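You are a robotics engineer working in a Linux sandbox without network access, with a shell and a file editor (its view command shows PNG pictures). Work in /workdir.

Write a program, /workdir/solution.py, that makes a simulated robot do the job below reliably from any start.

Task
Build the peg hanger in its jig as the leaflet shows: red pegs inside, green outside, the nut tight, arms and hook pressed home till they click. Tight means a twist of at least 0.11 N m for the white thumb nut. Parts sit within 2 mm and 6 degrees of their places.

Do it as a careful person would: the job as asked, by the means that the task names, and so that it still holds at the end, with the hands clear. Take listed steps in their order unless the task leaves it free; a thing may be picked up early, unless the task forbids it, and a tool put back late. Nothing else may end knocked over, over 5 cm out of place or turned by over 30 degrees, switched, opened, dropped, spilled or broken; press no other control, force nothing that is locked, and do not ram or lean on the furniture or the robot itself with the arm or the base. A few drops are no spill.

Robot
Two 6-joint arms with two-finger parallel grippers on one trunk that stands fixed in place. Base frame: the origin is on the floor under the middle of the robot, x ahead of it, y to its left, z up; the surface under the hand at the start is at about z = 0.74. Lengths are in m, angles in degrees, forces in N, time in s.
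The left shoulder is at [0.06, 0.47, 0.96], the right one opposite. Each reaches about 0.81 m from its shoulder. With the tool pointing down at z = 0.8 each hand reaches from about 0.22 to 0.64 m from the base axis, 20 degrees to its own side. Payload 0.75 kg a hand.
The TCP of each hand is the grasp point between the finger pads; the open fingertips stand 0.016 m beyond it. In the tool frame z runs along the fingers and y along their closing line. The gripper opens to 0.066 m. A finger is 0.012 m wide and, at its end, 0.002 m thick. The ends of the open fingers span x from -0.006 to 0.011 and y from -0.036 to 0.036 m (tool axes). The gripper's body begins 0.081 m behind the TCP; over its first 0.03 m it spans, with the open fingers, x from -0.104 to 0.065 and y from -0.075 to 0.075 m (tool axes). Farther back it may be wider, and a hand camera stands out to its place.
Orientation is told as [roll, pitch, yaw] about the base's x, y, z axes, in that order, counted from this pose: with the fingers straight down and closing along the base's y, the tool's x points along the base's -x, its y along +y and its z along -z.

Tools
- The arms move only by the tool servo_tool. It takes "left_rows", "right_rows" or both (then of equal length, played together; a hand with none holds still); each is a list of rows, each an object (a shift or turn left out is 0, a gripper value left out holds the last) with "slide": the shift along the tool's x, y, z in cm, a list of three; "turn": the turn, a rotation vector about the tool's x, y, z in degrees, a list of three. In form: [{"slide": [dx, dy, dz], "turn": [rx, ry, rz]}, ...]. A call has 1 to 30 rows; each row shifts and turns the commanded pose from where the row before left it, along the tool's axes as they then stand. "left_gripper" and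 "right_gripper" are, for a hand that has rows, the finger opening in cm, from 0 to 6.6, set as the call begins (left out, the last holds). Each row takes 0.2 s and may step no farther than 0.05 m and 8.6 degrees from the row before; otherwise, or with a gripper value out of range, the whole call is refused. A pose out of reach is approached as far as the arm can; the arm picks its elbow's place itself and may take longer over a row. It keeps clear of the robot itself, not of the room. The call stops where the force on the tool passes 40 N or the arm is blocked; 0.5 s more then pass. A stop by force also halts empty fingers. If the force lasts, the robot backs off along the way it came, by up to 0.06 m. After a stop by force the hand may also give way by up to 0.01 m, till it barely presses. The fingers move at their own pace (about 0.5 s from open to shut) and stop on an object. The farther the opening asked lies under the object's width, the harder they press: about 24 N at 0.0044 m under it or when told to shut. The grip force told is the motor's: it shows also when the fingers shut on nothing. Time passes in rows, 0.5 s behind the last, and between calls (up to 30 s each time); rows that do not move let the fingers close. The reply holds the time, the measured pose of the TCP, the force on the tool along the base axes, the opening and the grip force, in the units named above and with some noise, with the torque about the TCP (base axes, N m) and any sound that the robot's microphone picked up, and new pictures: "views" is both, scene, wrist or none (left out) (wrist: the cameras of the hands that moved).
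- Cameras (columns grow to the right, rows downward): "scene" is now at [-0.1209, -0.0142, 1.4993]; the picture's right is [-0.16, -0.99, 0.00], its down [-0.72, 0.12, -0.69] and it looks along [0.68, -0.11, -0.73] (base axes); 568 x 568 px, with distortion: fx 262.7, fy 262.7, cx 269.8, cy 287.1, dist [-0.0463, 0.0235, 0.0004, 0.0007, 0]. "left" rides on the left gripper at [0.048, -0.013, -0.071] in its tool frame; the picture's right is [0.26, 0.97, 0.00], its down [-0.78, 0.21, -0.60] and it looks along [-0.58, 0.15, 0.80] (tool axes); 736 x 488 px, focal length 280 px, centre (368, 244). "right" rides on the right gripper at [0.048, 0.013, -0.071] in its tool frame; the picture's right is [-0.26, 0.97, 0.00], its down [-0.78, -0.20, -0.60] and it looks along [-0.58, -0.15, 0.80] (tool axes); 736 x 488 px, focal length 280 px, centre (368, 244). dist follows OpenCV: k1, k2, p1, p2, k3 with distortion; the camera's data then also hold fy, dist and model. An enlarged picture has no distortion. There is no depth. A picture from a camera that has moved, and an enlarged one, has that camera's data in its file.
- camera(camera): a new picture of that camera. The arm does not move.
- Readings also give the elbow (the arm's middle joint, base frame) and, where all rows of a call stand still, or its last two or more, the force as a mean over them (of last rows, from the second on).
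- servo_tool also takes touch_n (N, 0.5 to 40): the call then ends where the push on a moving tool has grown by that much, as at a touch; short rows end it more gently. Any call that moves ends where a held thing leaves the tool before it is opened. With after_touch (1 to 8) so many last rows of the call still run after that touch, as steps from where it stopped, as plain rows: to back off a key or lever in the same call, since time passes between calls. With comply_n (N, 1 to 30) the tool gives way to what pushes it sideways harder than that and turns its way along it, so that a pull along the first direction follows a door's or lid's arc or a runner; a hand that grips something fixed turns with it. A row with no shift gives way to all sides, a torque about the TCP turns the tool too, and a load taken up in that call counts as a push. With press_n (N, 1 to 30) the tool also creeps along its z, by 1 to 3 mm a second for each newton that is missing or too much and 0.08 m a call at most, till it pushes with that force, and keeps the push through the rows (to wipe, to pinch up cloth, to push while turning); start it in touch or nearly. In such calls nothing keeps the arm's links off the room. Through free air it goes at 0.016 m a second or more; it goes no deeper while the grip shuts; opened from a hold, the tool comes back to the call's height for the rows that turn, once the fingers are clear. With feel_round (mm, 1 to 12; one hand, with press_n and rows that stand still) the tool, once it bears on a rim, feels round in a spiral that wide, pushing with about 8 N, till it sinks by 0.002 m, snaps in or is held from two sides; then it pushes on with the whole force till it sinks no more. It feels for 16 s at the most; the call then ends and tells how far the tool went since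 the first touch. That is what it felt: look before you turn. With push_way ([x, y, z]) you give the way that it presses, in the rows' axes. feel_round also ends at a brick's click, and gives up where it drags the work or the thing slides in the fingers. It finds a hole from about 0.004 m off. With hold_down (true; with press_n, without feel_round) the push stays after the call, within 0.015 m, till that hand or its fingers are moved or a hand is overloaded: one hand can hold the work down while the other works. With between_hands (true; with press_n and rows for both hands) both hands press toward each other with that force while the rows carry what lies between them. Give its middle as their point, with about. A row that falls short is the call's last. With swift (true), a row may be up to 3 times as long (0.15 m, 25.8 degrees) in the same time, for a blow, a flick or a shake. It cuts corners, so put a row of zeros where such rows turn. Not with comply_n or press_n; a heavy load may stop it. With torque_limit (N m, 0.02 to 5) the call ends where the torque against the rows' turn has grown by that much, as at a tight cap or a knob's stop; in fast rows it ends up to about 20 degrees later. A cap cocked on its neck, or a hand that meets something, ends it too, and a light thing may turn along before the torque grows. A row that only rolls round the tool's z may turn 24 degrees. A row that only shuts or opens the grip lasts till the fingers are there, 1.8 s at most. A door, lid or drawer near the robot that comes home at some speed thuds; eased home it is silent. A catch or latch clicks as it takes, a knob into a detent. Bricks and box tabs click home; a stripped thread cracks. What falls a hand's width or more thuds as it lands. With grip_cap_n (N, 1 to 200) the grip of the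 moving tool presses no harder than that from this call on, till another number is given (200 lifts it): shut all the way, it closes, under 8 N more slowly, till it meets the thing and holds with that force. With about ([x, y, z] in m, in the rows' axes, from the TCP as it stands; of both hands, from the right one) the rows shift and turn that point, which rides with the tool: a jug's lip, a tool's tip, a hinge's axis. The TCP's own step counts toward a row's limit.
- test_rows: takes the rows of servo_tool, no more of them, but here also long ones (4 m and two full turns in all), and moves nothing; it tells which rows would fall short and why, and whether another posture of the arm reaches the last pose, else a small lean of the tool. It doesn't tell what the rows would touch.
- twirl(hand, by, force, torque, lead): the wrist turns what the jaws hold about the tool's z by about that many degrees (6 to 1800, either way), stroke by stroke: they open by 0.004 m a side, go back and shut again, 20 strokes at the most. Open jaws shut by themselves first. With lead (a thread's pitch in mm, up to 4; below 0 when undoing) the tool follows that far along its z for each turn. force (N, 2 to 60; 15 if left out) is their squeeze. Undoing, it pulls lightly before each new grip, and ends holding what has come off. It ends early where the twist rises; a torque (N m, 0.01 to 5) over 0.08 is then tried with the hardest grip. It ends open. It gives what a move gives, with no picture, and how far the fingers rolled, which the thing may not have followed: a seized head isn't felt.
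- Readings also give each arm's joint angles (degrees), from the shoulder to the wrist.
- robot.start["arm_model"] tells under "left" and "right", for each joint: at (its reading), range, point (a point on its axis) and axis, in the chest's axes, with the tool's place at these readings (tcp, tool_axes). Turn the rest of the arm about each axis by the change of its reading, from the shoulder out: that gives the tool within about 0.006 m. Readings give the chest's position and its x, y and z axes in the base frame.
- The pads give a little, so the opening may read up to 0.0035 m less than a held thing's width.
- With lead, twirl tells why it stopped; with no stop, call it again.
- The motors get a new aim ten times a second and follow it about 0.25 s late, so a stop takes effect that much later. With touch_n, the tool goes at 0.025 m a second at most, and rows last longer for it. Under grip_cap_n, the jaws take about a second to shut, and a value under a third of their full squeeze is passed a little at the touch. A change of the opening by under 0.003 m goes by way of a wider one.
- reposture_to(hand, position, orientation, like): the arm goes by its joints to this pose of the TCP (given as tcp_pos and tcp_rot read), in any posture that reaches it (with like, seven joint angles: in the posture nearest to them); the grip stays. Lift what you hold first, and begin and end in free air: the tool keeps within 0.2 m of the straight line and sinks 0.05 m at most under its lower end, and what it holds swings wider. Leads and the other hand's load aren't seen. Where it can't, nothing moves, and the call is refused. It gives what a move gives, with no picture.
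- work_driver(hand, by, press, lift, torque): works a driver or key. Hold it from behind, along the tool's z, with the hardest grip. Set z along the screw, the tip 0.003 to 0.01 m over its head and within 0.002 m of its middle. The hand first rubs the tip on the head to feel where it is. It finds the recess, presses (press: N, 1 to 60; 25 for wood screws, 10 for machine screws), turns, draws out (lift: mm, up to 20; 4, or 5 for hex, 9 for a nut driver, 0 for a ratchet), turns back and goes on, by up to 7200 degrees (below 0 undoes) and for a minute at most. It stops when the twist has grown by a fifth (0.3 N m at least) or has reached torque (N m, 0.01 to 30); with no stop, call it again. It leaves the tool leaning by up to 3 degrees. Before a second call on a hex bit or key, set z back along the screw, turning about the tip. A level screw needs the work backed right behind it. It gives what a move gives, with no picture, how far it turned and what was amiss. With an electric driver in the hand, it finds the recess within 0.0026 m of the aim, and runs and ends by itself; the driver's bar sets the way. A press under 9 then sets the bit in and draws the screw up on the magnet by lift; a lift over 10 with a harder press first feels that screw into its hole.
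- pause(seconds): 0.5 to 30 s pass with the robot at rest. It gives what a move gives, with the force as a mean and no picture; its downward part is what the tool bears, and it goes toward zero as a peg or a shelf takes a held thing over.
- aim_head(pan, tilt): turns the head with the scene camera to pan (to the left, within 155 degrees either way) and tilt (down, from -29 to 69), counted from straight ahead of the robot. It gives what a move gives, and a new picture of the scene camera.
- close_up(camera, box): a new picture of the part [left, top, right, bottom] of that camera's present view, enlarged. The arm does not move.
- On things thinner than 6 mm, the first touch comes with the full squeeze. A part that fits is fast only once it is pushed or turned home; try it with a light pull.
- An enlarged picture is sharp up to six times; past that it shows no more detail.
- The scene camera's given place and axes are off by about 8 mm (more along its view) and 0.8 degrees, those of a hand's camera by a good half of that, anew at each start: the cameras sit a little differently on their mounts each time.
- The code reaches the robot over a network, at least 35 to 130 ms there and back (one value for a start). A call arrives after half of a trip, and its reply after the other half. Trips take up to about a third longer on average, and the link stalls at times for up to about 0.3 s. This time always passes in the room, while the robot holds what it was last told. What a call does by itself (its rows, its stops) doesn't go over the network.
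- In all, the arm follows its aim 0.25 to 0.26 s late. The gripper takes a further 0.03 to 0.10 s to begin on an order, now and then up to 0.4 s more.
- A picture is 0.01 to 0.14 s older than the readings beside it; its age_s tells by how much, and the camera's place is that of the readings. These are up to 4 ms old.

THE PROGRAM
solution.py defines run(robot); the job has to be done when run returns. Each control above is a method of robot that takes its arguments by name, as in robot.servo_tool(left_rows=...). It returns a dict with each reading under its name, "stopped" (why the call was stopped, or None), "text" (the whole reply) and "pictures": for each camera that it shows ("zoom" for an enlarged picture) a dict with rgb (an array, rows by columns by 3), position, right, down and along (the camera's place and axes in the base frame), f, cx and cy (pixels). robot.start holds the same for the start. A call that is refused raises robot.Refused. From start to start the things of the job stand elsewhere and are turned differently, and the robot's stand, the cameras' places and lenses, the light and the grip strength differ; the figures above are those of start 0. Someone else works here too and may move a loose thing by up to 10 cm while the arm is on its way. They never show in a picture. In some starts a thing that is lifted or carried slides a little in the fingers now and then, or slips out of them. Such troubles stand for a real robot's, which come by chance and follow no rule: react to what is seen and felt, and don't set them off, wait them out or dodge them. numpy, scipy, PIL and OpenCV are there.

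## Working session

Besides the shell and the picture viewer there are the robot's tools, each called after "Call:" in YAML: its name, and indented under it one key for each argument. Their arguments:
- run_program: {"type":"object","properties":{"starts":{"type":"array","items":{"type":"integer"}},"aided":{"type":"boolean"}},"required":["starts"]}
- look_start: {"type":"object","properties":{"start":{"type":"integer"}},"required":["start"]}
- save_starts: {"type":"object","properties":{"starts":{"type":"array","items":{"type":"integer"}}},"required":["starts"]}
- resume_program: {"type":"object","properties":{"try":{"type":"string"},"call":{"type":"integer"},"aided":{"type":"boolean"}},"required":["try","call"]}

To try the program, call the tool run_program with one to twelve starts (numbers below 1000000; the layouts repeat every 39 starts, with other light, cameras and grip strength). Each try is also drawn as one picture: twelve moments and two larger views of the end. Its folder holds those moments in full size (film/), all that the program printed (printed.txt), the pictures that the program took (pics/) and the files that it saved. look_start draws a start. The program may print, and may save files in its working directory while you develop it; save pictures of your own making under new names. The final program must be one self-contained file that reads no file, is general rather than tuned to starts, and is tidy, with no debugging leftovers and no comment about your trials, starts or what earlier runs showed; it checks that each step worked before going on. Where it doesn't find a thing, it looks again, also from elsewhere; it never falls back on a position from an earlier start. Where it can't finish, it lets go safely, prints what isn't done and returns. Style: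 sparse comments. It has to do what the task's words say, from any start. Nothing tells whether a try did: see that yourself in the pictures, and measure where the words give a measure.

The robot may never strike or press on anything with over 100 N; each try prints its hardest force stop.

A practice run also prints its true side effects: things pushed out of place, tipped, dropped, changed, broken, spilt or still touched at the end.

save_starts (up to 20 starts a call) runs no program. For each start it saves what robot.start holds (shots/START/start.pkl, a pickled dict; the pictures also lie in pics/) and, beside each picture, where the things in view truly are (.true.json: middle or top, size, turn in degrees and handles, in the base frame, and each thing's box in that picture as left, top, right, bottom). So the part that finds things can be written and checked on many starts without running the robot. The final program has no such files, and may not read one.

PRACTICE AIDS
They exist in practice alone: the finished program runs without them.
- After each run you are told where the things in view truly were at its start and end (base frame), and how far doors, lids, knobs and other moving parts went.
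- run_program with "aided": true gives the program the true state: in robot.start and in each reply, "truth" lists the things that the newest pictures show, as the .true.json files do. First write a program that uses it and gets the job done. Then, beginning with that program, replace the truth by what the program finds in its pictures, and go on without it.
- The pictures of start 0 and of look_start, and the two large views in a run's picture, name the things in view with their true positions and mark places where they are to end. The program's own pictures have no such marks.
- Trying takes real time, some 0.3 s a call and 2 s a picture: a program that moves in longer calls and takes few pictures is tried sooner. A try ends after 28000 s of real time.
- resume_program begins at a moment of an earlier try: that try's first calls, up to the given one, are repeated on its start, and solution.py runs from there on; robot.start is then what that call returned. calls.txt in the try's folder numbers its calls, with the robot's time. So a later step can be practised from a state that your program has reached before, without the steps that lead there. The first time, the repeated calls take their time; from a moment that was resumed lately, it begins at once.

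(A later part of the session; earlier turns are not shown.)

View /workdir/tmp/a.png

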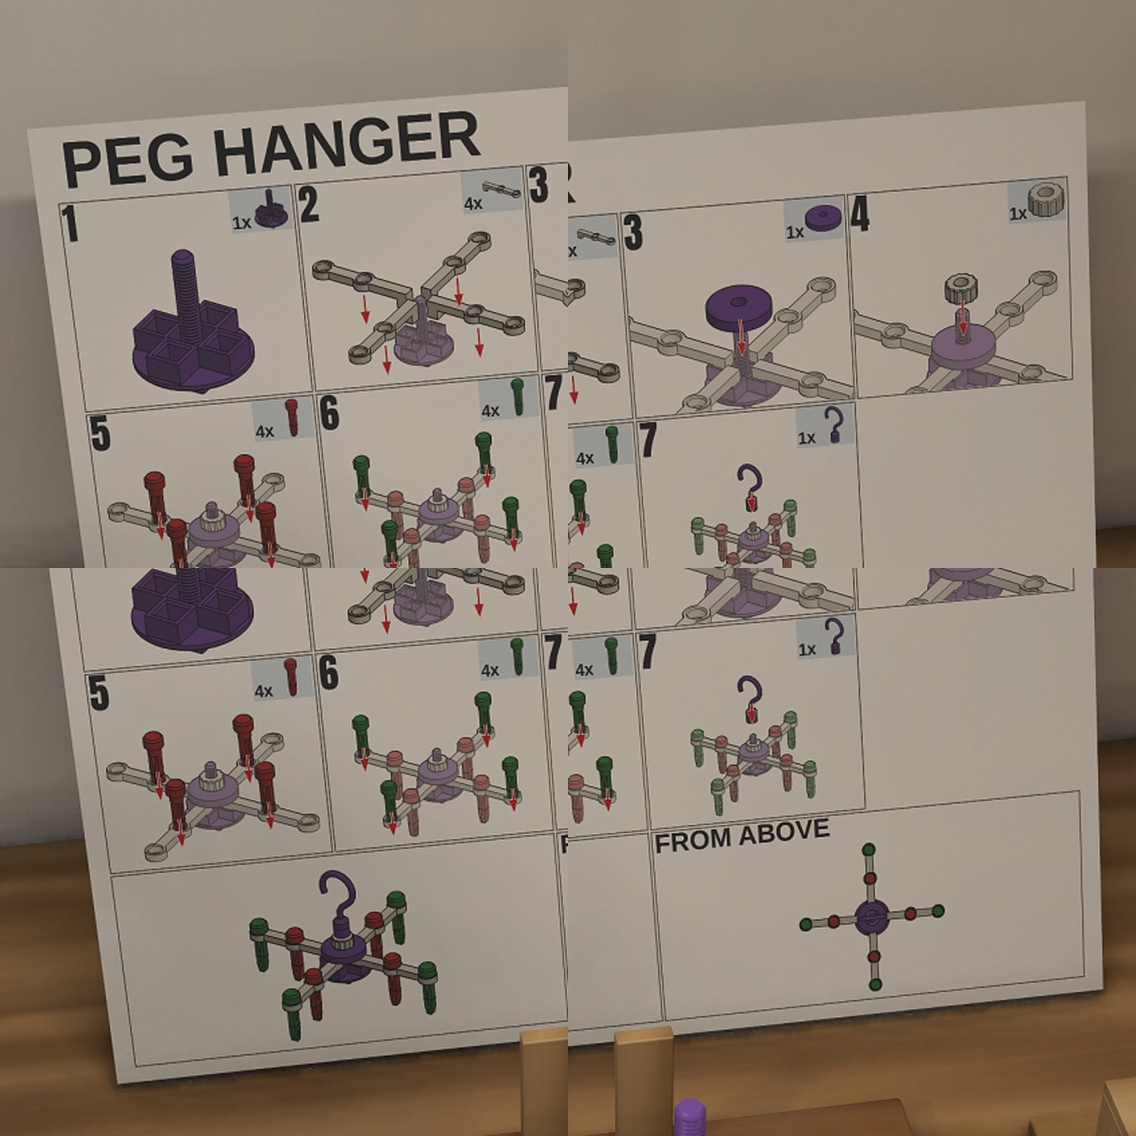

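View /workdir/tmp/b.png

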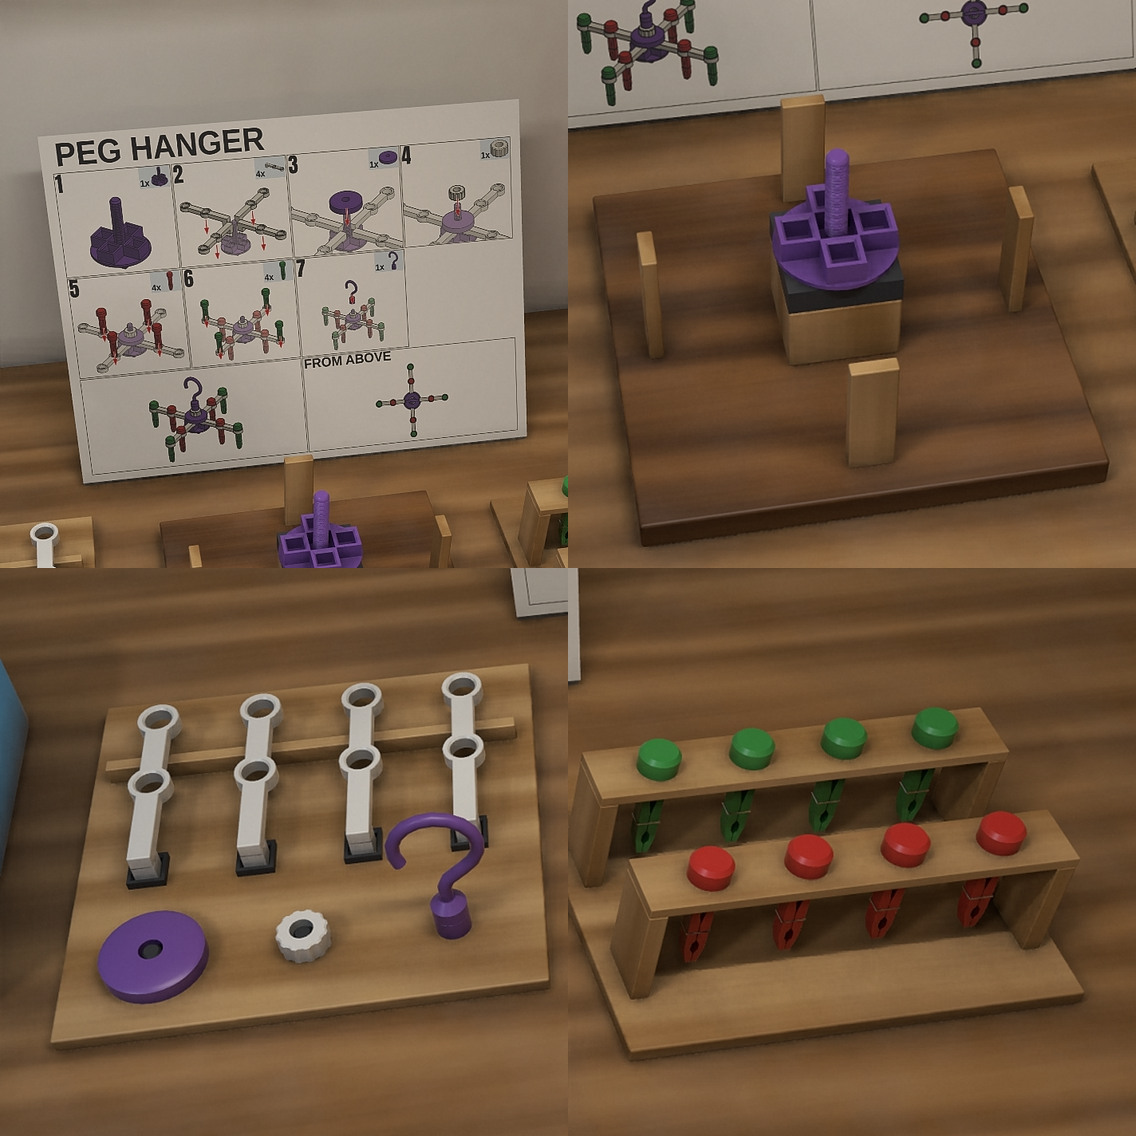

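```bash
cd /workdir; python3 -c "
from PIL import Image
import json,pickle
W=Image.new('RGB',(5*400,4*400))
for i in range(20):
    m=Image.open(f'shots/{i}/pics/000_scene.png').resize((400,400),Image.LANCZOS)
    W.paste(m,((i%5)*400,(i//5)*400))
    t=json.load(open(f'shots/{i}/pics/000_scene.true.json'))['things']
    s=pickle.load(open(f'shots/{i}/start.pkl','rb'))
    print(i, s['left_tcp_pos'], s['right_tcp_pos'], s['head pan, tilt'], s['chest position'], s['pictures']['scene']['position'])
    for n in ['white hanger arm','red hanging peg','green hanging peg','purple cover disc','white thumb nut','purple swivel hook']:
        print('   ',n,[(x['centre'],x['yaw']) for x in t if x['name']==n][::3], [x['size'] for x in t if x['name']==n][:1])
    print('    other',[x['name'] for x in t if not any(k in x['name'] for k in ['hanger arm','peg','disc','nut','hook'])])
W.save('tmp/a.png')
"
```

```text
0 [0.4328, 0.3423, 1.0583] [0.37, -0.6565, 1.0157] [-9.3, 46.5] [0.0, 0.0001, 0.9602] [-0.1209 -0.0142  1.4993]
    white hanger arm [([0.619, 0.249, 0.759], -1.0), ([0.616, 0.069, 0.759], -1.0)] [[0.122, 0.023, 0.021]]
    red hanging peg [([0.511, -0.37, 0.792], -91.0), ([0.51, -0.52, 0.792], -91.0)] [[0.022, 0.022, 0.07]]
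    green hanging peg [([0.591, -0.371, 0.792], -91.0), ([0.59, -0.521, 0.792], -91.0)] [[0.022, 0.022, 0.07]]
    purple cover disc [([0.501, 0.241, 0.754], 89.0)] [[0.054, 0.054, 0.011]]
    white thumb nut [([0.499, 0.161, 0.755], 89.0)] [[0.027, 0.027, 0.013]]
    purple swivel hook [([0.498, 0.081, 0.795], -91.0)] [[0.054, 0.02, 0.093]]
    other ['orange t-shirt']
1 [0.326, 0.2629, 1.0809] [0.3682, -0.6615, 1.0512] [-8.6, 45.3] [0.0001, 0.0001, 0.96] [-0.1196 -0.0132  1.5012]
    white hanger arm [([0.616, 0.241, 0.759], 2.0), ([0.621, 0.061, 0.759], 2.0)] [[0.122, 0.023, 0.021]]
    red hanging peg [([0.52, -0.376, 0.792], -90.0), ([0.519, -0.526, 0.792], -90.0)] [[0.022, 0.022, 0.07]]
    green hanging peg [([0.6, -0.376, 0.792], -90.0), ([0.599, -0.526, 0.792], -90.0)] [[0.022, 0.022, 0.07]]
    purple cover disc [([0.498, 0.227, 0.754], 92.0)] [[0.054, 0.054, 0.011]]
    white thumb nut [([0.5, 0.147, 0.755], 92.0)] [[0.027, 0.027, 0.013]]
    purple swivel hook [([0.502, 0.067, 0.795], -88.0)] [[0.054, 0.02, 0.093]]
    other []
2 [0.4425, 0.3129, 1.0266] [0.3734, -0.654, 1.0551] [-7.4, 44.2] [-0.0001, -0.0, 0.9598] [-0.1183 -0.0115  1.503 ]
    white hanger arm [([0.62, 0.255, 0.759], -4.0), ([0.607, 0.075, 0.759], -4.0)] [[0.122, 0.023, 0.021]]
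    red hanging peg [([0.521, -0.367, 0.792], -94.0), ([0.509, -0.517, 0.792], -94.0)] [[0.022, 0.022, 0.07]]
    green hanging peg [([0.601, -0.374, 0.792], -94.0), ([0.589, -0.523, 0.792], -94.0)] [[0.022, 0.022, 0.07]]
    purple cover disc [([0.501, 0.253, 0.754], 86.0)] [[0.054, 0.054, 0.011]]
    white thumb nut [([0.495, 0.174, 0.755], 86.0)] [[0.027, 0.027, 0.013]]
    purple swivel hook [([0.489, 0.094, 0.795], -94.0)] [[0.054, 0.02, 0.093]]
    other ['orange t-shirt']
3 [0.2899, 0.2045, 1.143] [0.2812, -0.0639, 1.0861] [-5.3, 51.8] [-0.0, -0.0, 0.96] [-0.1256 -0.0076  1.4915]
    white hanger arm [([0.614, 0.245, 0.759], 0.0), ([0.614, 0.065, 0.759], 0.0)] [[0.122, 0.023, 0.021]]
    red hanging peg [([0.524, -0.375, 0.792], -89.0), ([0.526, -0.525, 0.792], -89.0)] [[0.022, 0.022, 0.07]]
    green hanging peg [([0.604, -0.374, 0.792], -89.0), ([0.606, -0.524, 0.792], -89.0)] [[0.022, 0.022, 0.07]]
    purple cover disc [([0.495, 0.235, 0.754], 90.0)] [[0.054, 0.054, 0.011]]
    white thumb nut [([0.495, 0.155, 0.755], 90.0)] [[0.027, 0.027, 0.013]]
    purple swivel hook [([0.495, 0.075, 0.795], -90.0)] [[0.054, 0.02, 0.093]]
    other ['purple hanger hub']
4 [0.3657, 0.2021, 1.0264] [0.3362, -0.1062, 1.0257] [-12.1, 46.7] [0.0001, 0.0001, 0.96] [-0.1218 -0.0183  1.4991]
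    white hanger arm [([0.62, 0.239, 0.759], -2.0), ([0.613, 0.059, 0.759], -2.0)] [[0.122, 0.023, 0.021]]
    red hanging peg [([0.524, -0.384, 0.792], -93.0), ([0.516, -0.534, 0.792], -93.0)] [[0.022, 0.022, 0.07]]
    green hanging peg [([0.604, -0.389, 0.792], -93.0), ([0.596, -0.538, 0.792], -93.0)] [[0.022, 0.022, 0.07]]
    purple cover disc [([0.502, 0.233, 0.754], 88.0)] [[0.054, 0.054, 0.011]]
    white thumb nut [([0.498, 0.153, 0.755], 88.0)] [[0.027, 0.027, 0.013]]
    purple swivel hook [([0.495, 0.073, 0.795], -92.0)] [[0.054, 0.02, 0.093]]
    other ['purple hanger hub']
5 [0.3624, 0.2982, 1.1019] [0.339, -0.0949, 1.0248] [-5.0, 35.9] [0.0, 0.0, 0.9599] [-0.1074 -0.0087  1.5137]
    white hanger arm [([0.614, 0.245, 0.759], 0.0), ([0.614, 0.065, 0.759], 0.0)] [[0.122, 0.023, 0.021]]
    red hanging peg [([0.522, -0.377, 0.792], -94.0), ([0.511, -0.527, 0.792], -94.0)] [[0.022, 0.022, 0.07]]
    green hanging peg [([0.602, -0.383, 0.792], -94.0), ([0.59, -0.533, 0.792], -94.0)] [[0.022, 0.022, 0.07]]
    purple cover disc [([0.495, 0.235, 0.754], 90.0)] [[0.054, 0.054, 0.011]]
    white thumb nut [([0.495, 0.155, 0.755], 90.0)] [[0.027, 0.027, 0.013]]
    purple swivel hook [([0.495, 0.075, 0.795], -90.0)] [[0.054, 0.02, 0.093]]
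    other ['purple hanger hub']
6 [0.3648, 0.2036, 1.0265] [0.3687, -0.6591, 1.0161] [-6.9, 46.9] [-0.0001, 0.0001, 0.9601] [-0.1208 -0.0105  1.4987]
    white hanger arm [([0.614, 0.245, 0.759], 0.0), ([0.614, 0.065, 0.759], 0.0)] [[0.122, 0.023, 0.021]]
    red hanging peg [([0.526, -0.369, 0.792], -91.0), ([0.524, -0.519, 0.792], -91.0)] [[0.022, 0.022, 0.07]]
    green hanging peg [([0.606, -0.37, 0.792], -91.0), ([0.604, -0.52, 0.792], -91.0)] [[0.022, 0.022, 0.07]]
    purple cover disc [([0.495, 0.235, 0.754], 90.0)] [[0.054, 0.054, 0.011]]
    white thumb nut [([0.495, 0.155, 0.755], 90.0)] [[0.027, 0.027, 0.013]]
    purple swivel hook [([0.495, 0.075, 0.795], -90.0)] [[0.054, 0.02, 0.093]]
    other ['arm board']
7 [0.3255, 0.2636, 1.1174] [0.3693, -0.6584, 1.0168] [-7.6, 54.9] [-0.0002, 0.0001, 0.9602] [-0.1295 -0.0103  1.4872]
    white hanger arm [([0.614, 0.245, 0.759], 0.0), ([0.614, 0.065, 0.759], 0.0)] [[0.122, 0.023, 0.021]]
    red hanging peg [([0.506, -0.384, 0.792], -86.0), ([0.518, -0.533, 0.792], -86.0)] [[0.022, 0.022, 0.07]]
    green hanging peg [([0.586, -0.378, 0.792], -86.0), ([0.598, -0.527, 0.792], -86.0)] [[0.022, 0.022, 0.07]]
    purple cover disc [([0.495, 0.235, 0.754], 90.0)] [[0.054, 0.054, 0.011]]
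    white thumb nut [([0.495, 0.155, 0.755], 90.0)] [[0.027, 0.027, 0.013]]
    purple swivel hook [([0.495, 0.075, 0.795], -90.0)] [[0.054, 0.02, 0.093]]
    other []
8 [0.2982, 0.1913, 1.1167] [0.373, -0.6545, 1.0551] [-4.5, 40.8] [-0.0001, -0.0001, 0.9599] [-0.1149 -0.0074  1.5083]
    white hanger arm [([0.616, 0.254, 0.759], -3.0), ([0.608, 0.074, 0.759], -3.0)] [[0.122, 0.023, 0.021]]
    red hanging peg [([0.52, -0.377, 0.792], -89.0), ([0.524, -0.527, 0.792], -89.0)] [[0.022, 0.022, 0.07]]
    green hanging peg [([0.6, -0.376, 0.792], -89.0), ([0.604, -0.526, 0.792], -89.0)] [[0.022, 0.022, 0.07]]
    purple cover disc [([0.497, 0.249, 0.754], 87.0)] [[0.054, 0.054, 0.011]]
    white thumb nut [([0.494, 0.169, 0.755], 87.0)] [[0.027, 0.027, 0.013]]
    purple swivel hook [([0.49, 0.089, 0.795], -93.0)] [[0.054, 0.02, 0.093]]
    other []
9 [0.3506, 0.229, 1.078] [0.3695, -0.6602, 1.0472] [-11.0, 53.6] [-0.0, 0.0001, 0.9601] [-0.1287 -0.0152  1.489 ]
    white hanger arm [([0.609, 0.245, 0.759], 3.0), ([0.619, 0.065, 0.759], 3.0)] [[0.122, 0.023, 0.021]]
    red hanging peg [([0.519, -0.38, 0.792], -86.0), ([0.53, -0.53, 0.792], -86.0)] [[0.022, 0.022, 0.07]]
    green hanging peg [([0.598, -0.374, 0.792], -86.0), ([0.61, -0.524, 0.792], -86.0)] [[0.022, 0.022, 0.07]]
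    purple cover disc [([0.491, 0.229, 0.754], 93.0)] [[0.054, 0.054, 0.011]]
    white thumb nut [([0.496, 0.149, 0.755], 93.0)] [[0.027, 0.027, 0.013]]
    purple swivel hook [([0.5, 0.069, 0.795], -87.0)] [[0.054, 0.02, 0.093]]
    other ['arm board']
10 [0.2874, 0.208, 1.1361] [0.3765, -0.6481, 1.0521] [-11.6, 50.5] [0.0, -0.0002, 0.9602] [-0.1255 -0.0168  1.4934]
    white hanger arm [([0.621, 0.273, 0.759], 0.0), ([0.621, 0.093, 0.759], 0.0)] [[0.122, 0.023, 0.021]]
    red hanging peg [([0.519, -0.387, 0.792], -89.0), ([0.521, -0.537, 0.792], -89.0)] [[0.022, 0.022, 0.07]]
    green hanging peg [([0.599, -0.386, 0.792], -89.0), ([0.601, -0.536, 0.792], -89.0)] [[0.022, 0.022, 0.07]]
    purple cover disc [([0.503, 0.263, 0.754], 90.0)] [[0.054, 0.054, 0.011]]
    white thumb nut [([0.503, 0.183, 0.755], 90.0)] [[0.027, 0.027, 0.013]]
    purple swivel hook [([0.503, 0.103, 0.795], -90.0)] [[0.054, 0.02, 0.093]]
    other []
11 [0.3818, 0.254, 1.0663] [0.3706, -0.6593, 1.0717] [-8.0, 55.0] [-0.0, -0.0, 0.9601] [-0.1296 -0.0109  1.4871]
    white hanger arm [([0.613, 0.245, 0.759], 0.0), ([0.613, 0.065, 0.759], 0.0)] [[0.122, 0.023, 0.021]]
    red hanging peg [([0.523, -0.378, 0.792], -95.0), ([0.51, -0.528, 0.792], -95.0)] [[0.022, 0.022, 0.07]]
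    green hanging peg [([0.603, -0.385, 0.792], -95.0), ([0.59, -0.535, 0.792], -95.0)] [[0.022, 0.022, 0.07]]
    purple cover disc [([0.495, 0.235, 0.754], 90.0)] [[0.054, 0.054, 0.011]]
    white thumb nut [([0.495, 0.155, 0.755], 90.0)] [[0.027, 0.027, 0.013]]
    purple swivel hook [([0.495, 0.075, 0.795], -90.0)] [[0.054, 0.02, 0.093]]
    other ['arm board']
12 [0.3437, 0.2392, 1.0696] [0.3704, -0.6588, 1.0652] [-16.1, 40.3] [0.0, -0.0, 0.9601] [-0.1179 -0.0259  1.5091]
    white hanger arm [([0.613, 0.245, 0.759], 0.0), ([0.613, 0.065, 0.759], 0.0)] [[0.122, 0.023, 0.021]]
    red hanging peg [([0.508, -0.383, 0.792], -90.0), ([0.507, -0.533, 0.792], -90.0)] [[0.022, 0.022, 0.07]]
    green hanging peg [([0.588, -0.384, 0.792], -90.0), ([0.587, -0.534, 0.792], -90.0)] [[0.022, 0.022, 0.07]]
    purple cover disc [([0.495, 0.235, 0.754], 90.0)] [[0.054, 0.054, 0.011]]
    white thumb nut [([0.495, 0.155, 0.755], 90.0)] [[0.027, 0.027, 0.013]]
    purple swivel hook [([0.495, 0.075, 0.795], -90.0)] [[0.054, 0.02, 0.093]]
    other ['arm board']
13 [0.4083, 0.2878, 1.06] [0.3706, -0.6564, 1.0155] [-7.0, 41.3] [-0.0001, -0.0, 0.9598] [-0.1158 -0.0112  1.5074]
    white hanger arm [([0.608, 0.25, 0.759], 3.0), ([0.617, 0.071, 0.759], 3.0)] [[0.122, 0.023, 0.021]]
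    red hanging peg [([0.516, -0.382, 0.792], -82.0), ([0.536, -0.531, 0.792], -82.0)] [[0.022, 0.022, 0.07]]
    green hanging peg [([0.596, -0.371, 0.792], -82.0), ([0.615, -0.52, 0.792], -82.0)] [[0.022, 0.022, 0.07]]
    purple cover disc [([0.49, 0.235, 0.754], 93.0)] [[0.054, 0.054, 0.011]]
    white thumb nut [([0.494, 0.155, 0.755], 93.0)] [[0.027, 0.027, 0.013]]
    purple swivel hook [([0.498, 0.075, 0.795], -87.0)] [[0.054, 0.02, 0.093]]
    other ['arm board']
14 [0.2863, 0.2093, 1.1293] [0.3412, -0.0889, 1.0254] [-9.7, 52.2] [-0.0001, 0.0, 0.96] [-0.1269 -0.0137  1.491 ]
    white hanger arm [([0.609, 0.253, 0.759], 3.0), ([0.618, 0.073, 0.759], 3.0)] [[0.122, 0.023, 0.021]]
    red hanging peg [([0.517, -0.382, 0.792], -83.0), ([0.536, -0.531, 0.792], -83.0)] [[0.022, 0.022, 0.07]]
    green hanging peg [([0.596, -0.372, 0.792], -83.0), ([0.616, -0.52, 0.792], -83.0)] [[0.022, 0.022, 0.07]]
    purple cover disc [([0.491, 0.237, 0.754], 93.0)] [[0.054, 0.054, 0.011]]
    white thumb nut [([0.495, 0.157, 0.755], 93.0)] [[0.027, 0.027, 0.013]]
    purple swivel hook [([0.499, 0.077, 0.795], -87.0)] [[0.054, 0.02, 0.093]]
    other ['purple hanger hub']
15 [0.3326, 0.2543, 1.0511] [0.3693, -0.6606, 1.0649] [-5.8, 47.8] [-0.0, 0.0001, 0.96] [-0.1215 -0.0087  1.4974]
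    white hanger arm [([0.623, 0.238, 0.759], -7.0), ([0.602, 0.059, 0.759], -7.0)] [[0.122, 0.023, 0.021]]
    red hanging peg [([0.509, -0.391, 0.792], -81.0), ([0.532, -0.539, 0.792], -81.0)] [[0.022, 0.022, 0.07]]
    green hanging peg [([0.588, -0.378, 0.792], -81.0), ([0.611, -0.526, 0.792], -81.0)] [[0.022, 0.022, 0.07]]
    purple cover disc [([0.504, 0.242, 0.754], 83.0)] [[0.054, 0.054, 0.011]]
    white thumb nut [([0.495, 0.163, 0.755], 83.0)] [[0.027, 0.027, 0.013]]
    purple swivel hook [([0.485, 0.083, 0.795], -97.0)] [[0.054, 0.02, 0.093]]
    other ['dish cloth']
16 [0.2748, 0.2244, 1.1328] [0.3728, -0.6534, 1.0394] [-9.4, 43.1] [0.0001, -0.0001, 0.96] [-0.1178 -0.0148  1.5046]
    white hanger arm [([0.612, 0.258, 0.759], 0.0), ([0.614, 0.078, 0.759], 0.0)] [[0.122, 0.023, 0.021]]
    red hanging peg [([0.515, -0.366, 0.792], -92.0), ([0.51, -0.516, 0.792], -92.0)] [[0.022, 0.022, 0.07]]
    green hanging peg [([0.595, -0.369, 0.792], -92.0), ([0.59, -0.519, 0.792], -92.0)] [[0.022, 0.022, 0.07]]
    purple cover disc [([0.494, 0.247, 0.754], 90.0)] [[0.054, 0.054, 0.011]]
    white thumb nut [([0.494, 0.167, 0.755], 90.0)] [[0.027, 0.027, 0.013]]
    purple swivel hook [([0.495, 0.087, 0.795], -90.0)] [[0.054, 0.02, 0.093]]
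    other []
17 [0.3088, 0.1738, 1.0532] [0.3702, -0.6588, 1.0473] [-4.7, 49.7] [-0.0, 0.0001, 0.9598] [-0.1232 -0.0069  1.4946]
    white hanger arm [([0.613, 0.245, 0.759], 0.0), ([0.613, 0.065, 0.759], 0.0)] [[0.122, 0.023, 0.021]]
    red hanging peg [([0.529, -0.385, 0.792], -91.0), ([0.527, -0.535, 0.792], -91.0)] [[0.022, 0.022, 0.07]]
    green hanging peg [([0.609, -0.386, 0.792], -91.0), ([0.607, -0.536, 0.792], -91.0)] [[0.022, 0.022, 0.07]]
    purple cover disc [([0.495, 0.235, 0.754], 90.0)] [[0.054, 0.054, 0.011]]
    white thumb nut [([0.495, 0.155, 0.755], 90.0)] [[0.027, 0.027, 0.013]]
    purple swivel hook [([0.495, 0.075, 0.795], -90.0)] [[0.054, 0.02, 0.093]]
    other []
18 [0.3544, 0.2217, 1.0684] [0.2827, -0.0569, 1.0807] [-15.3, 49.7] [0.0, 0.0001, 0.96] [-0.1259 -0.0221  1.4946]
    white hanger arm [([0.615, 0.254, 0.759], 1.0), ([0.617, 0.074, 0.759], 1.0)] [[0.122, 0.023, 0.021]]
    red hanging peg [([0.516, -0.381, 0.792], -92.0), ([0.512, -0.531, 0.792], -92.0)] [[0.022, 0.022, 0.07]]
    green hanging peg [([0.596, -0.383, 0.792], -92.0), ([0.592, -0.533, 0.792], -92.0)] [[0.022, 0.022, 0.07]]
    purple cover disc [([0.496, 0.242, 0.754], 91.0)] [[0.054, 0.054, 0.011]]
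    white thumb nut [([0.498, 0.162, 0.755], 91.0)] [[0.027, 0.027, 0.013]]
    purple swivel hook [([0.499, 0.082, 0.795], -89.0)] [[0.054, 0.02, 0.093]]
    other ['purple hanger hub']
19 [0.2771, 0.2212, 1.146] [0.3702, -0.6562, 1.0159] [-2.7, 45.5] [-0.0, 0.0, 0.9601] [-0.1189 -0.0043  1.5008]
    white hanger arm [([0.609, 0.252, 0.759], 4.0), ([0.621, 0.073, 0.759], 4.0)] [[0.122, 0.023, 0.021]]
    red hanging peg [([0.518, -0.371, 0.792], -90.0), ([0.519, -0.521, 0.792], -90.0)] [[0.022, 0.022, 0.07]]
    green hanging peg [([0.598, -0.371, 0.792], -90.0), ([0.599, -0.521, 0.792], -90.0)] [[0.022, 0.022, 0.07]]
    purple cover disc [([0.491, 0.234, 0.754], 94.0)] [[0.054, 0.054, 0.011]]
    white thumb nut [([0.496, 0.155, 0.755], 94.0)] [[0.027, 0.027, 0.013]]
    purple swivel hook [([0.502, 0.075, 0.795], -86.0)] [[0.054, 0.02, 0.093]]
    other []
```

View /workdir/tmp/a.png

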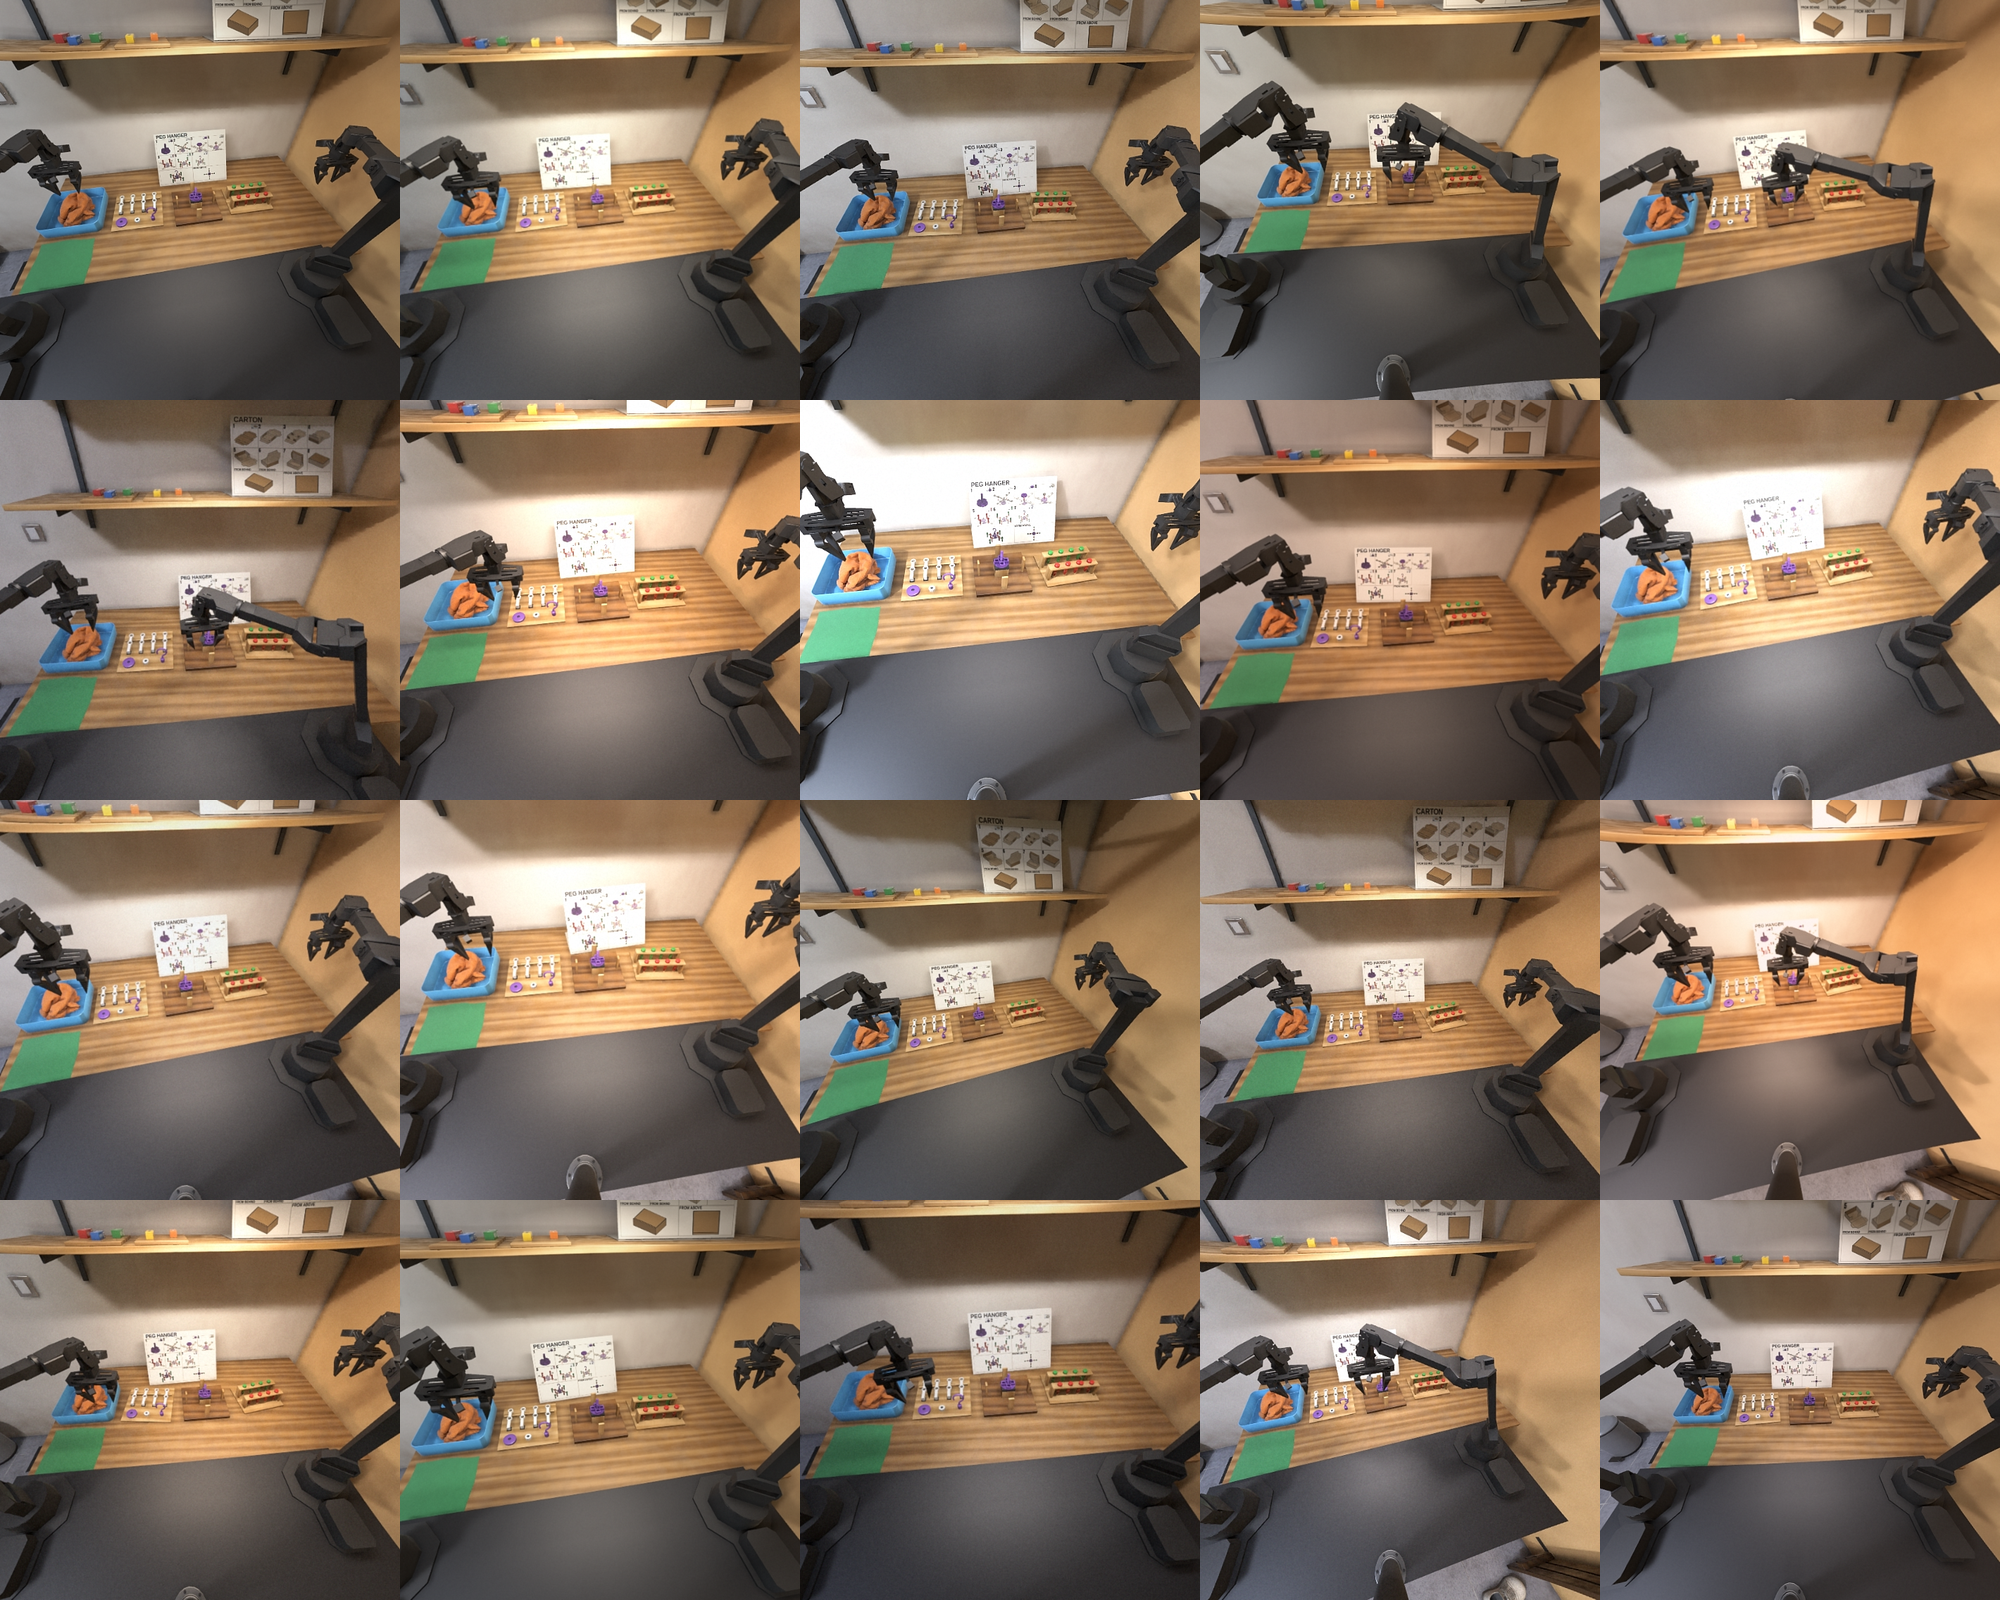

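```bash
cd /workdir; python3 -c "
import json,glob
for f in sorted(glob.glob('shots/*/pics/*.true.json')):
    for x in json.load(open(f))['things']:
        if any(k in x['name'] for k in ['hub','board','jig','rack','leaf']): print(f,x)
names=set()
for f in sorted(glob.glob('shots/*/pics/*.true.json')):
    for x in json.load(open(f))['things']: names.add(x['name'])
print(names)
"; cat runs/002_start0/calls.txt
```

```text
shots/1/pics/000_left.true.json {'name': 'peg board', 'centre': [0.57, -0.451, 0.777], 'size': [0.24, 0.2, 0.075], 'yaw': -90.0, 'tilt': 0, 'foot_top_z': [0.74, 0.815]}
shots/1/pics/000_right.true.json {'name': 'peg board', 'centre': [0.57, -0.451, 0.777], 'size': [0.24, 0.2, 0.075], 'yaw': -90.0, 'tilt': 0, 'foot_top_z': [0.74, 0.815], 'box': [446, 96, 669, 265]}
shots/1/pics/000_scene.true.json {'name': 'peg board', 'centre': [0.57, -0.451, 0.777], 'size': [0.24, 0.2, 0.075], 'yaw': -90.0, 'tilt': 0, 'foot_top_z': [0.74, 0.815], 'box': [317, 261, 391, 307]}
shots/10/pics/000_left.true.json {'name': 'peg board', 'centre': [0.57, -0.461, 0.777], 'size': [0.24, 0.2, 0.075], 'yaw': -89.0, 'tilt': 0, 'foot_top_z': [0.74, 0.815], 'box': [0, 132, 53, 207]}
shots/10/pics/000_right.true.json {'name': 'peg board', 'centre': [0.57, -0.461, 0.777], 'size': [0.24, 0.2, 0.075], 'yaw': -89.0, 'tilt': 0, 'foot_top_z': [0.74, 0.815], 'box': [429, 101, 653, 267]}
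shots/10/pics/000_scene.true.json {'name': 'peg board', 'centre': [0.57, -0.461, 0.777], 'size': [0.24, 0.2, 0.075], 'yaw': -89.0, 'tilt': 0, 'foot_top_z': [0.74, 0.815], 'box': [304, 237, 380, 287]}
shots/11/pics/000_left.true.json {'name': 'arm board', 'centre': [0.575, 0.155, 0.75], 'size': [0.26, 0.25, 0.021], 'yaw': -90.0, 'tilt': 0, 'foot_top_z': [0.74, 0.761], 'box': [176, 97, 372, 288]}
shots/11/pics/000_right.true.json {'name': 'arm board', 'centre': [0.575, 0.155, 0.75], 'size': [0.26, 0.25, 0.021], 'yaw': -90.0, 'tilt': 0, 'foot_top_z': [0.74, 0.761]}
shots/11/pics/000_scene.true.json {'name': 'arm board', 'centre': [0.575, 0.155, 0.75], 'size': [0.26, 0.25, 0.021], 'yaw': -90.0, 'tilt': 0, 'foot_top_z': [0.74, 0.761], 'box': [148, 219, 231, 281]}
shots/12/pics/000_left.true.json {'name': 'arm board', 'centre': [0.575, 0.155, 0.75], 'size': [0.26, 0.25, 0.021], 'yaw': -90.0, 'tilt': 0, 'foot_top_z': [0.74, 0.761], 'box': [208, 126, 390, 291]}
shots/12/pics/000_right.true.json {'name': 'arm board', 'centre': [0.575, 0.155, 0.75], 'size': [0.26, 0.25, 0.021], 'yaw': -90.0, 'tilt': 0, 'foot_top_z': [0.74, 0.761]}
shots/12/pics/000_scene.true.json {'name': 'arm board', 'centre': [0.575, 0.155, 0.75], 'size': [0.26, 0.25, 0.021], 'yaw': -90.0, 'tilt': 0, 'foot_top_z': [0.74, 0.761], 'box': [149, 301, 218, 360]}
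shots/13/pics/000_left.true.json {'name': 'arm board', 'centre': [0.574, 0.159, 0.75], 'size': [0.26, 0.25, 0.021], 'yaw': -87.0, 'tilt': 0, 'foot_top_z': [0.74, 0.761], 'box': [170, 77, 375, 270]}
shots/13/pics/000_right.true.json {'name': 'arm board', 'centre': [0.574, 0.159, 0.75], 'size': [0.26, 0.25, 0.021], 'yaw': -87.0, 'tilt': 0, 'foot_top_z': [0.74, 0.761]}
shots/13/pics/000_scene.true.json {'name': 'arm board', 'centre': [0.574, 0.159, 0.75], 'size': [0.26, 0.25, 0.021], 'yaw': -87.0, 'tilt': 0, 'foot_top_z': [0.74, 0.761], 'box': [174, 298, 242, 352]}
shots/14/pics/000_left.true.json {'name': 'purple hanger hub', 'centre': [0.555, -0.15, 0.84], 'size': [0.066, 0.066, 0.077], 'yaw': -90.0, 'tilt': 0, 'foot_top_z': [0.802, 0.879]}
shots/14/pics/000_right.true.json {'name': 'purple hanger hub', 'centre': [0.555, -0.15, 0.84], 'size': [0.066, 0.066, 0.077], 'yaw': -90.0, 'tilt': 0, 'foot_top_z': [0.802, 0.879], 'box': [352, 266, 400, 325]}
shots/14/pics/000_scene.true.json {'name': 'purple hanger hub', 'centre': [0.555, -0.15, 0.84], 'size': [0.066, 0.066, 0.077], 'yaw': -90.0, 'tilt': 0, 'foot_top_z': [0.802, 0.879], 'box': [266, 244, 279, 262]}
shots/16/pics/000_left.true.json {'name': 'peg board', 'centre': [0.563, -0.443, 0.777], 'size': [0.24, 0.2, 0.075], 'yaw': -92.0, 'tilt': 0, 'foot_top_z': [0.74, 0.815]}
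shots/16/pics/000_right.true.json {'name': 'peg board', 'centre': [0.563, -0.443, 0.777], 'size': [0.24, 0.2, 0.075], 'yaw': -92.0, 'tilt': 0, 'foot_top_z': [0.74, 0.815], 'box': [454, 114, 669, 272]}
shots/16/pics/000_scene.true.json {'name': 'peg board', 'centre': [0.563, -0.443, 0.777], 'size': [0.24, 0.2, 0.075], 'yaw': -92.0, 'tilt': 0, 'foot_top_z': [0.74, 0.815], 'box': [320, 274, 406, 327]}
shots/17/pics/000_left.true.json {'name': 'peg board', 'centre': [0.578, -0.46, 0.777], 'size': [0.24, 0.2, 0.075], 'yaw': -91.0, 'tilt': 0, 'foot_top_z': [0.74, 0.815]}
shots/17/pics/000_right.true.json {'name': 'peg board', 'centre': [0.578, -0.46, 0.777], 'size': [0.24, 0.2, 0.075], 'yaw': -91.0, 'tilt': 0, 'foot_top_z': [0.74, 0.815], 'box': [454, 130, 688, 290]}
shots/17/pics/000_scene.true.json {'name': 'peg board', 'centre': [0.578, -0.46, 0.777], 'size': [0.24, 0.2, 0.075], 'yaw': -91.0, 'tilt': 0, 'foot_top_z': [0.74, 0.815], 'box': [341, 240, 426, 291]}
shots/18/pics/000_left.true.json {'name': 'purple hanger hub', 'centre': [0.555, -0.15, 0.84], 'size': [0.066, 0.066, 0.077], 'yaw': -90.0, 'tilt': 0, 'foot_top_z': [0.802, 0.879], 'box': [0, 144, 74, 199]}
shots/18/pics/000_right.true.json {'name': 'purple hanger hub', 'centre': [0.555, -0.15, 0.84], 'size': [0.066, 0.066, 0.077], 'yaw': -90.0, 'tilt': 0, 'foot_top_z': [0.802, 0.879], 'box': [346, 288, 386, 336]}
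shots/18/pics/000_scene.true.json {'name': 'purple hanger hub', 'centre': [0.555, -0.15, 0.84], 'size': [0.066, 0.066, 0.077], 'yaw': -90.0, 'tilt': 0, 'foot_top_z': [0.802, 0.879], 'box': [251, 253, 266, 271]}
shots/19/pics/000_left.true.json {'name': 'peg board', 'centre': [0.568, -0.446, 0.777], 'size': [0.24, 0.2, 0.075], 'yaw': -90.0, 'tilt': 0, 'foot_top_z': [0.74, 0.815]}
shots/19/pics/000_right.true.json {'name': 'peg board', 'centre': [0.568, -0.446, 0.777], 'size': [0.24, 0.2, 0.075], 'yaw': -90.0, 'tilt': 0, 'foot_top_z': [0.74, 0.815], 'box': [461, 122, 696, 294]}
shots/19/pics/000_scene.true.json {'name': 'peg board', 'centre': [0.568, -0.446, 0.777], 'size': [0.24, 0.2, 0.075], 'yaw': -90.0, 'tilt': 0, 'foot_top_z': [0.74, 0.815], 'box': [330, 272, 397, 311]}
shots/3/pics/000_left.true.json {'name': 'purple hanger hub', 'centre': [0.555, -0.15, 0.84], 'size': [0.066, 0.066, 0.077], 'yaw': -90.0, 'tilt': 0, 'foot_top_z': [0.802, 0.879]}
shots/3/pics/000_right.true.json {'name': 'purple hanger hub', 'centre': [0.555, -0.15, 0.84], 'size': [0.066, 0.066, 0.077], 'yaw': -90.0, 'tilt': 0, 'foot_top_z': [0.802, 0.879], 'box': [361, 270, 401, 316]}
shots/3/pics/000_scene.true.json {'name': 'purple hanger hub', 'centre': [0.555, -0.15, 0.84], 'size': [0.066, 0.066, 0.077], 'yaw': -90.0, 'tilt': 0, 'foot_top_z': [0.802, 0.879], 'box': [288, 238, 303, 258]}
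shots/4/pics/000_left.true.json {'name': 'purple hanger hub', 'centre': [0.555, -0.15, 0.84], 'size': [0.066, 0.066, 0.077], 'yaw': -90.0, 'tilt': 0, 'foot_top_z': [0.802, 0.879]}
shots/4/pics/000_right.true.json {'name': 'purple hanger hub', 'centre': [0.555, -0.15, 0.84], 'size': [0.066, 0.066, 0.077], 'yaw': -90.0, 'tilt': 0, 'foot_top_z': [0.802, 0.879], 'box': [354, 254, 402, 312]}
shots/4/pics/000_scene.true.json {'name': 'purple hanger hub', 'centre': [0.555, -0.15, 0.84], 'size': [0.066, 0.066, 0.077], 'yaw': -90.0, 'tilt': 0, 'foot_top_z': [0.802, 0.879], 'box': [257, 267, 275, 286]}
shots/5/pics/000_left.true.json {'name': 'purple hanger hub', 'centre': [0.555, -0.15, 0.84], 'size': [0.066, 0.066, 0.077], 'yaw': -90.0, 'tilt': 0, 'foot_top_z': [0.802, 0.879], 'box': [0, 149, 59, 199]}
shots/5/pics/000_right.true.json {'name': 'purple hanger hub', 'centre': [0.555, -0.15, 0.84], 'size': [0.066, 0.066, 0.077], 'yaw': -90.0, 'tilt': 0, 'foot_top_z': [0.802, 0.879], 'box': [343, 248, 391, 304]}
shots/5/pics/000_scene.true.json {'name': 'purple hanger hub', 'centre': [0.555, -0.15, 0.84], 'size': [0.066, 0.066, 0.077], 'yaw': -90.0, 'tilt': 0, 'foot_top_z': [0.802, 0.879], 'box': [289, 328, 304, 347]}
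shots/6/pics/000_left.true.json {'name': 'arm board', 'centre': [0.575, 0.155, 0.75], 'size': [0.26, 0.25, 0.021], 'yaw': -90.0, 'tilt': 0, 'foot_top_z': [0.74, 0.761], 'box': [193, 125, 403, 297]}
shots/6/pics/000_right.true.json {'name': 'arm board', 'centre': [0.575, 0.155, 0.75], 'size': [0.26, 0.25, 0.021], 'yaw': -90.0, 'tilt': 0, 'foot_top_z': [0.74, 0.761]}
shots/6/pics/000_scene.true.json {'name': 'arm board', 'centre': [0.575, 0.155, 0.75], 'size': [0.26, 0.25, 0.021], 'yaw': -90.0, 'tilt': 0, 'foot_top_z': [0.74, 0.761], 'box': [152, 261, 235, 324]}
shots/7/pics/000_left.true.json {'name': 'peg board', 'centre': [0.562, -0.455, 0.777], 'size': [0.24, 0.2, 0.075], 'yaw': -86.0, 'tilt': 0, 'foot_top_z': [0.74, 0.815]}
shots/7/pics/000_right.true.json {'name': 'peg board', 'centre': [0.562, -0.455, 0.777], 'size': [0.24, 0.2, 0.075], 'yaw': -86.0, 'tilt': 0, 'foot_top_z': [0.74, 0.815], 'box': [443, 91, 691, 286]}
shots/7/pics/000_scene.true.json {'name': 'peg board', 'centre': [0.562, -0.455, 0.777], 'size': [0.24, 0.2, 0.075], 'yaw': -86.0, 'tilt': 0, 'foot_top_z': [0.74, 0.815], 'box': [331, 207, 423, 267]}
shots/8/pics/000_left.true.json {'name': 'peg board', 'centre': [0.572, -0.451, 0.777], 'size': [0.24, 0.2, 0.075], 'yaw': -89.0, 'tilt': 0, 'foot_top_z': [0.74, 0.815], 'box': [0, 109, 49, 206]}
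shots/8/pics/000_right.true.json {'name': 'peg board', 'centre': [0.572, -0.451, 0.777], 'size': [0.24, 0.2, 0.075], 'yaw': -89.0, 'tilt': 0, 'foot_top_z': [0.74, 0.815], 'box': [446, 91, 681, 268]}
shots/8/pics/000_scene.true.json {'name': 'peg board', 'centre': [0.572, -0.451, 0.777], 'size': [0.24, 0.2, 0.075], 'yaw': -89.0, 'tilt': 0, 'foot_top_z': [0.74, 0.815], 'box': [332, 285, 415, 335]}
shots/9/pics/000_left.true.json {'name': 'arm board', 'centre': [0.575, 0.153, 0.75], 'size': [0.26, 0.25, 0.021], 'yaw': -87.0, 'tilt': 0, 'foot_top_z': [0.74, 0.761], 'box': [185, 115, 378, 280]}
shots/9/pics/000_right.true.json {'name': 'arm board', 'centre': [0.575, 0.153, 0.75], 'size': [0.26, 0.25, 0.021], 'yaw': -87.0, 'tilt': 0, 'foot_top_z': [0.74, 0.761]}
shots/9/pics/000_scene.true.json {'name': 'arm board', 'centre': [0.575, 0.153, 0.75], 'size': [0.26, 0.25, 0.021], 'yaw': -87.0, 'tilt': 0, 'foot_top_z': [0.74, 0.761], 'box': [143, 231, 224, 299]}
{'arm board', 'orange t-shirt', 'purple cover disc', 'dish cloth', 'red hanging peg', 'white hanger arm', 'peg board', 'purple swivel hook', 'purple hanger hub', 'white thumb nut', 'green hanging peg'}
1 0.1 s close_up
2 0.1 s close_up
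3 0.2 s close_up
4 0.2 s close_up
5 0.3 s close_up
6 0.3 s close_up
7 0.4 s close_up
8 0.4 s close_up
```

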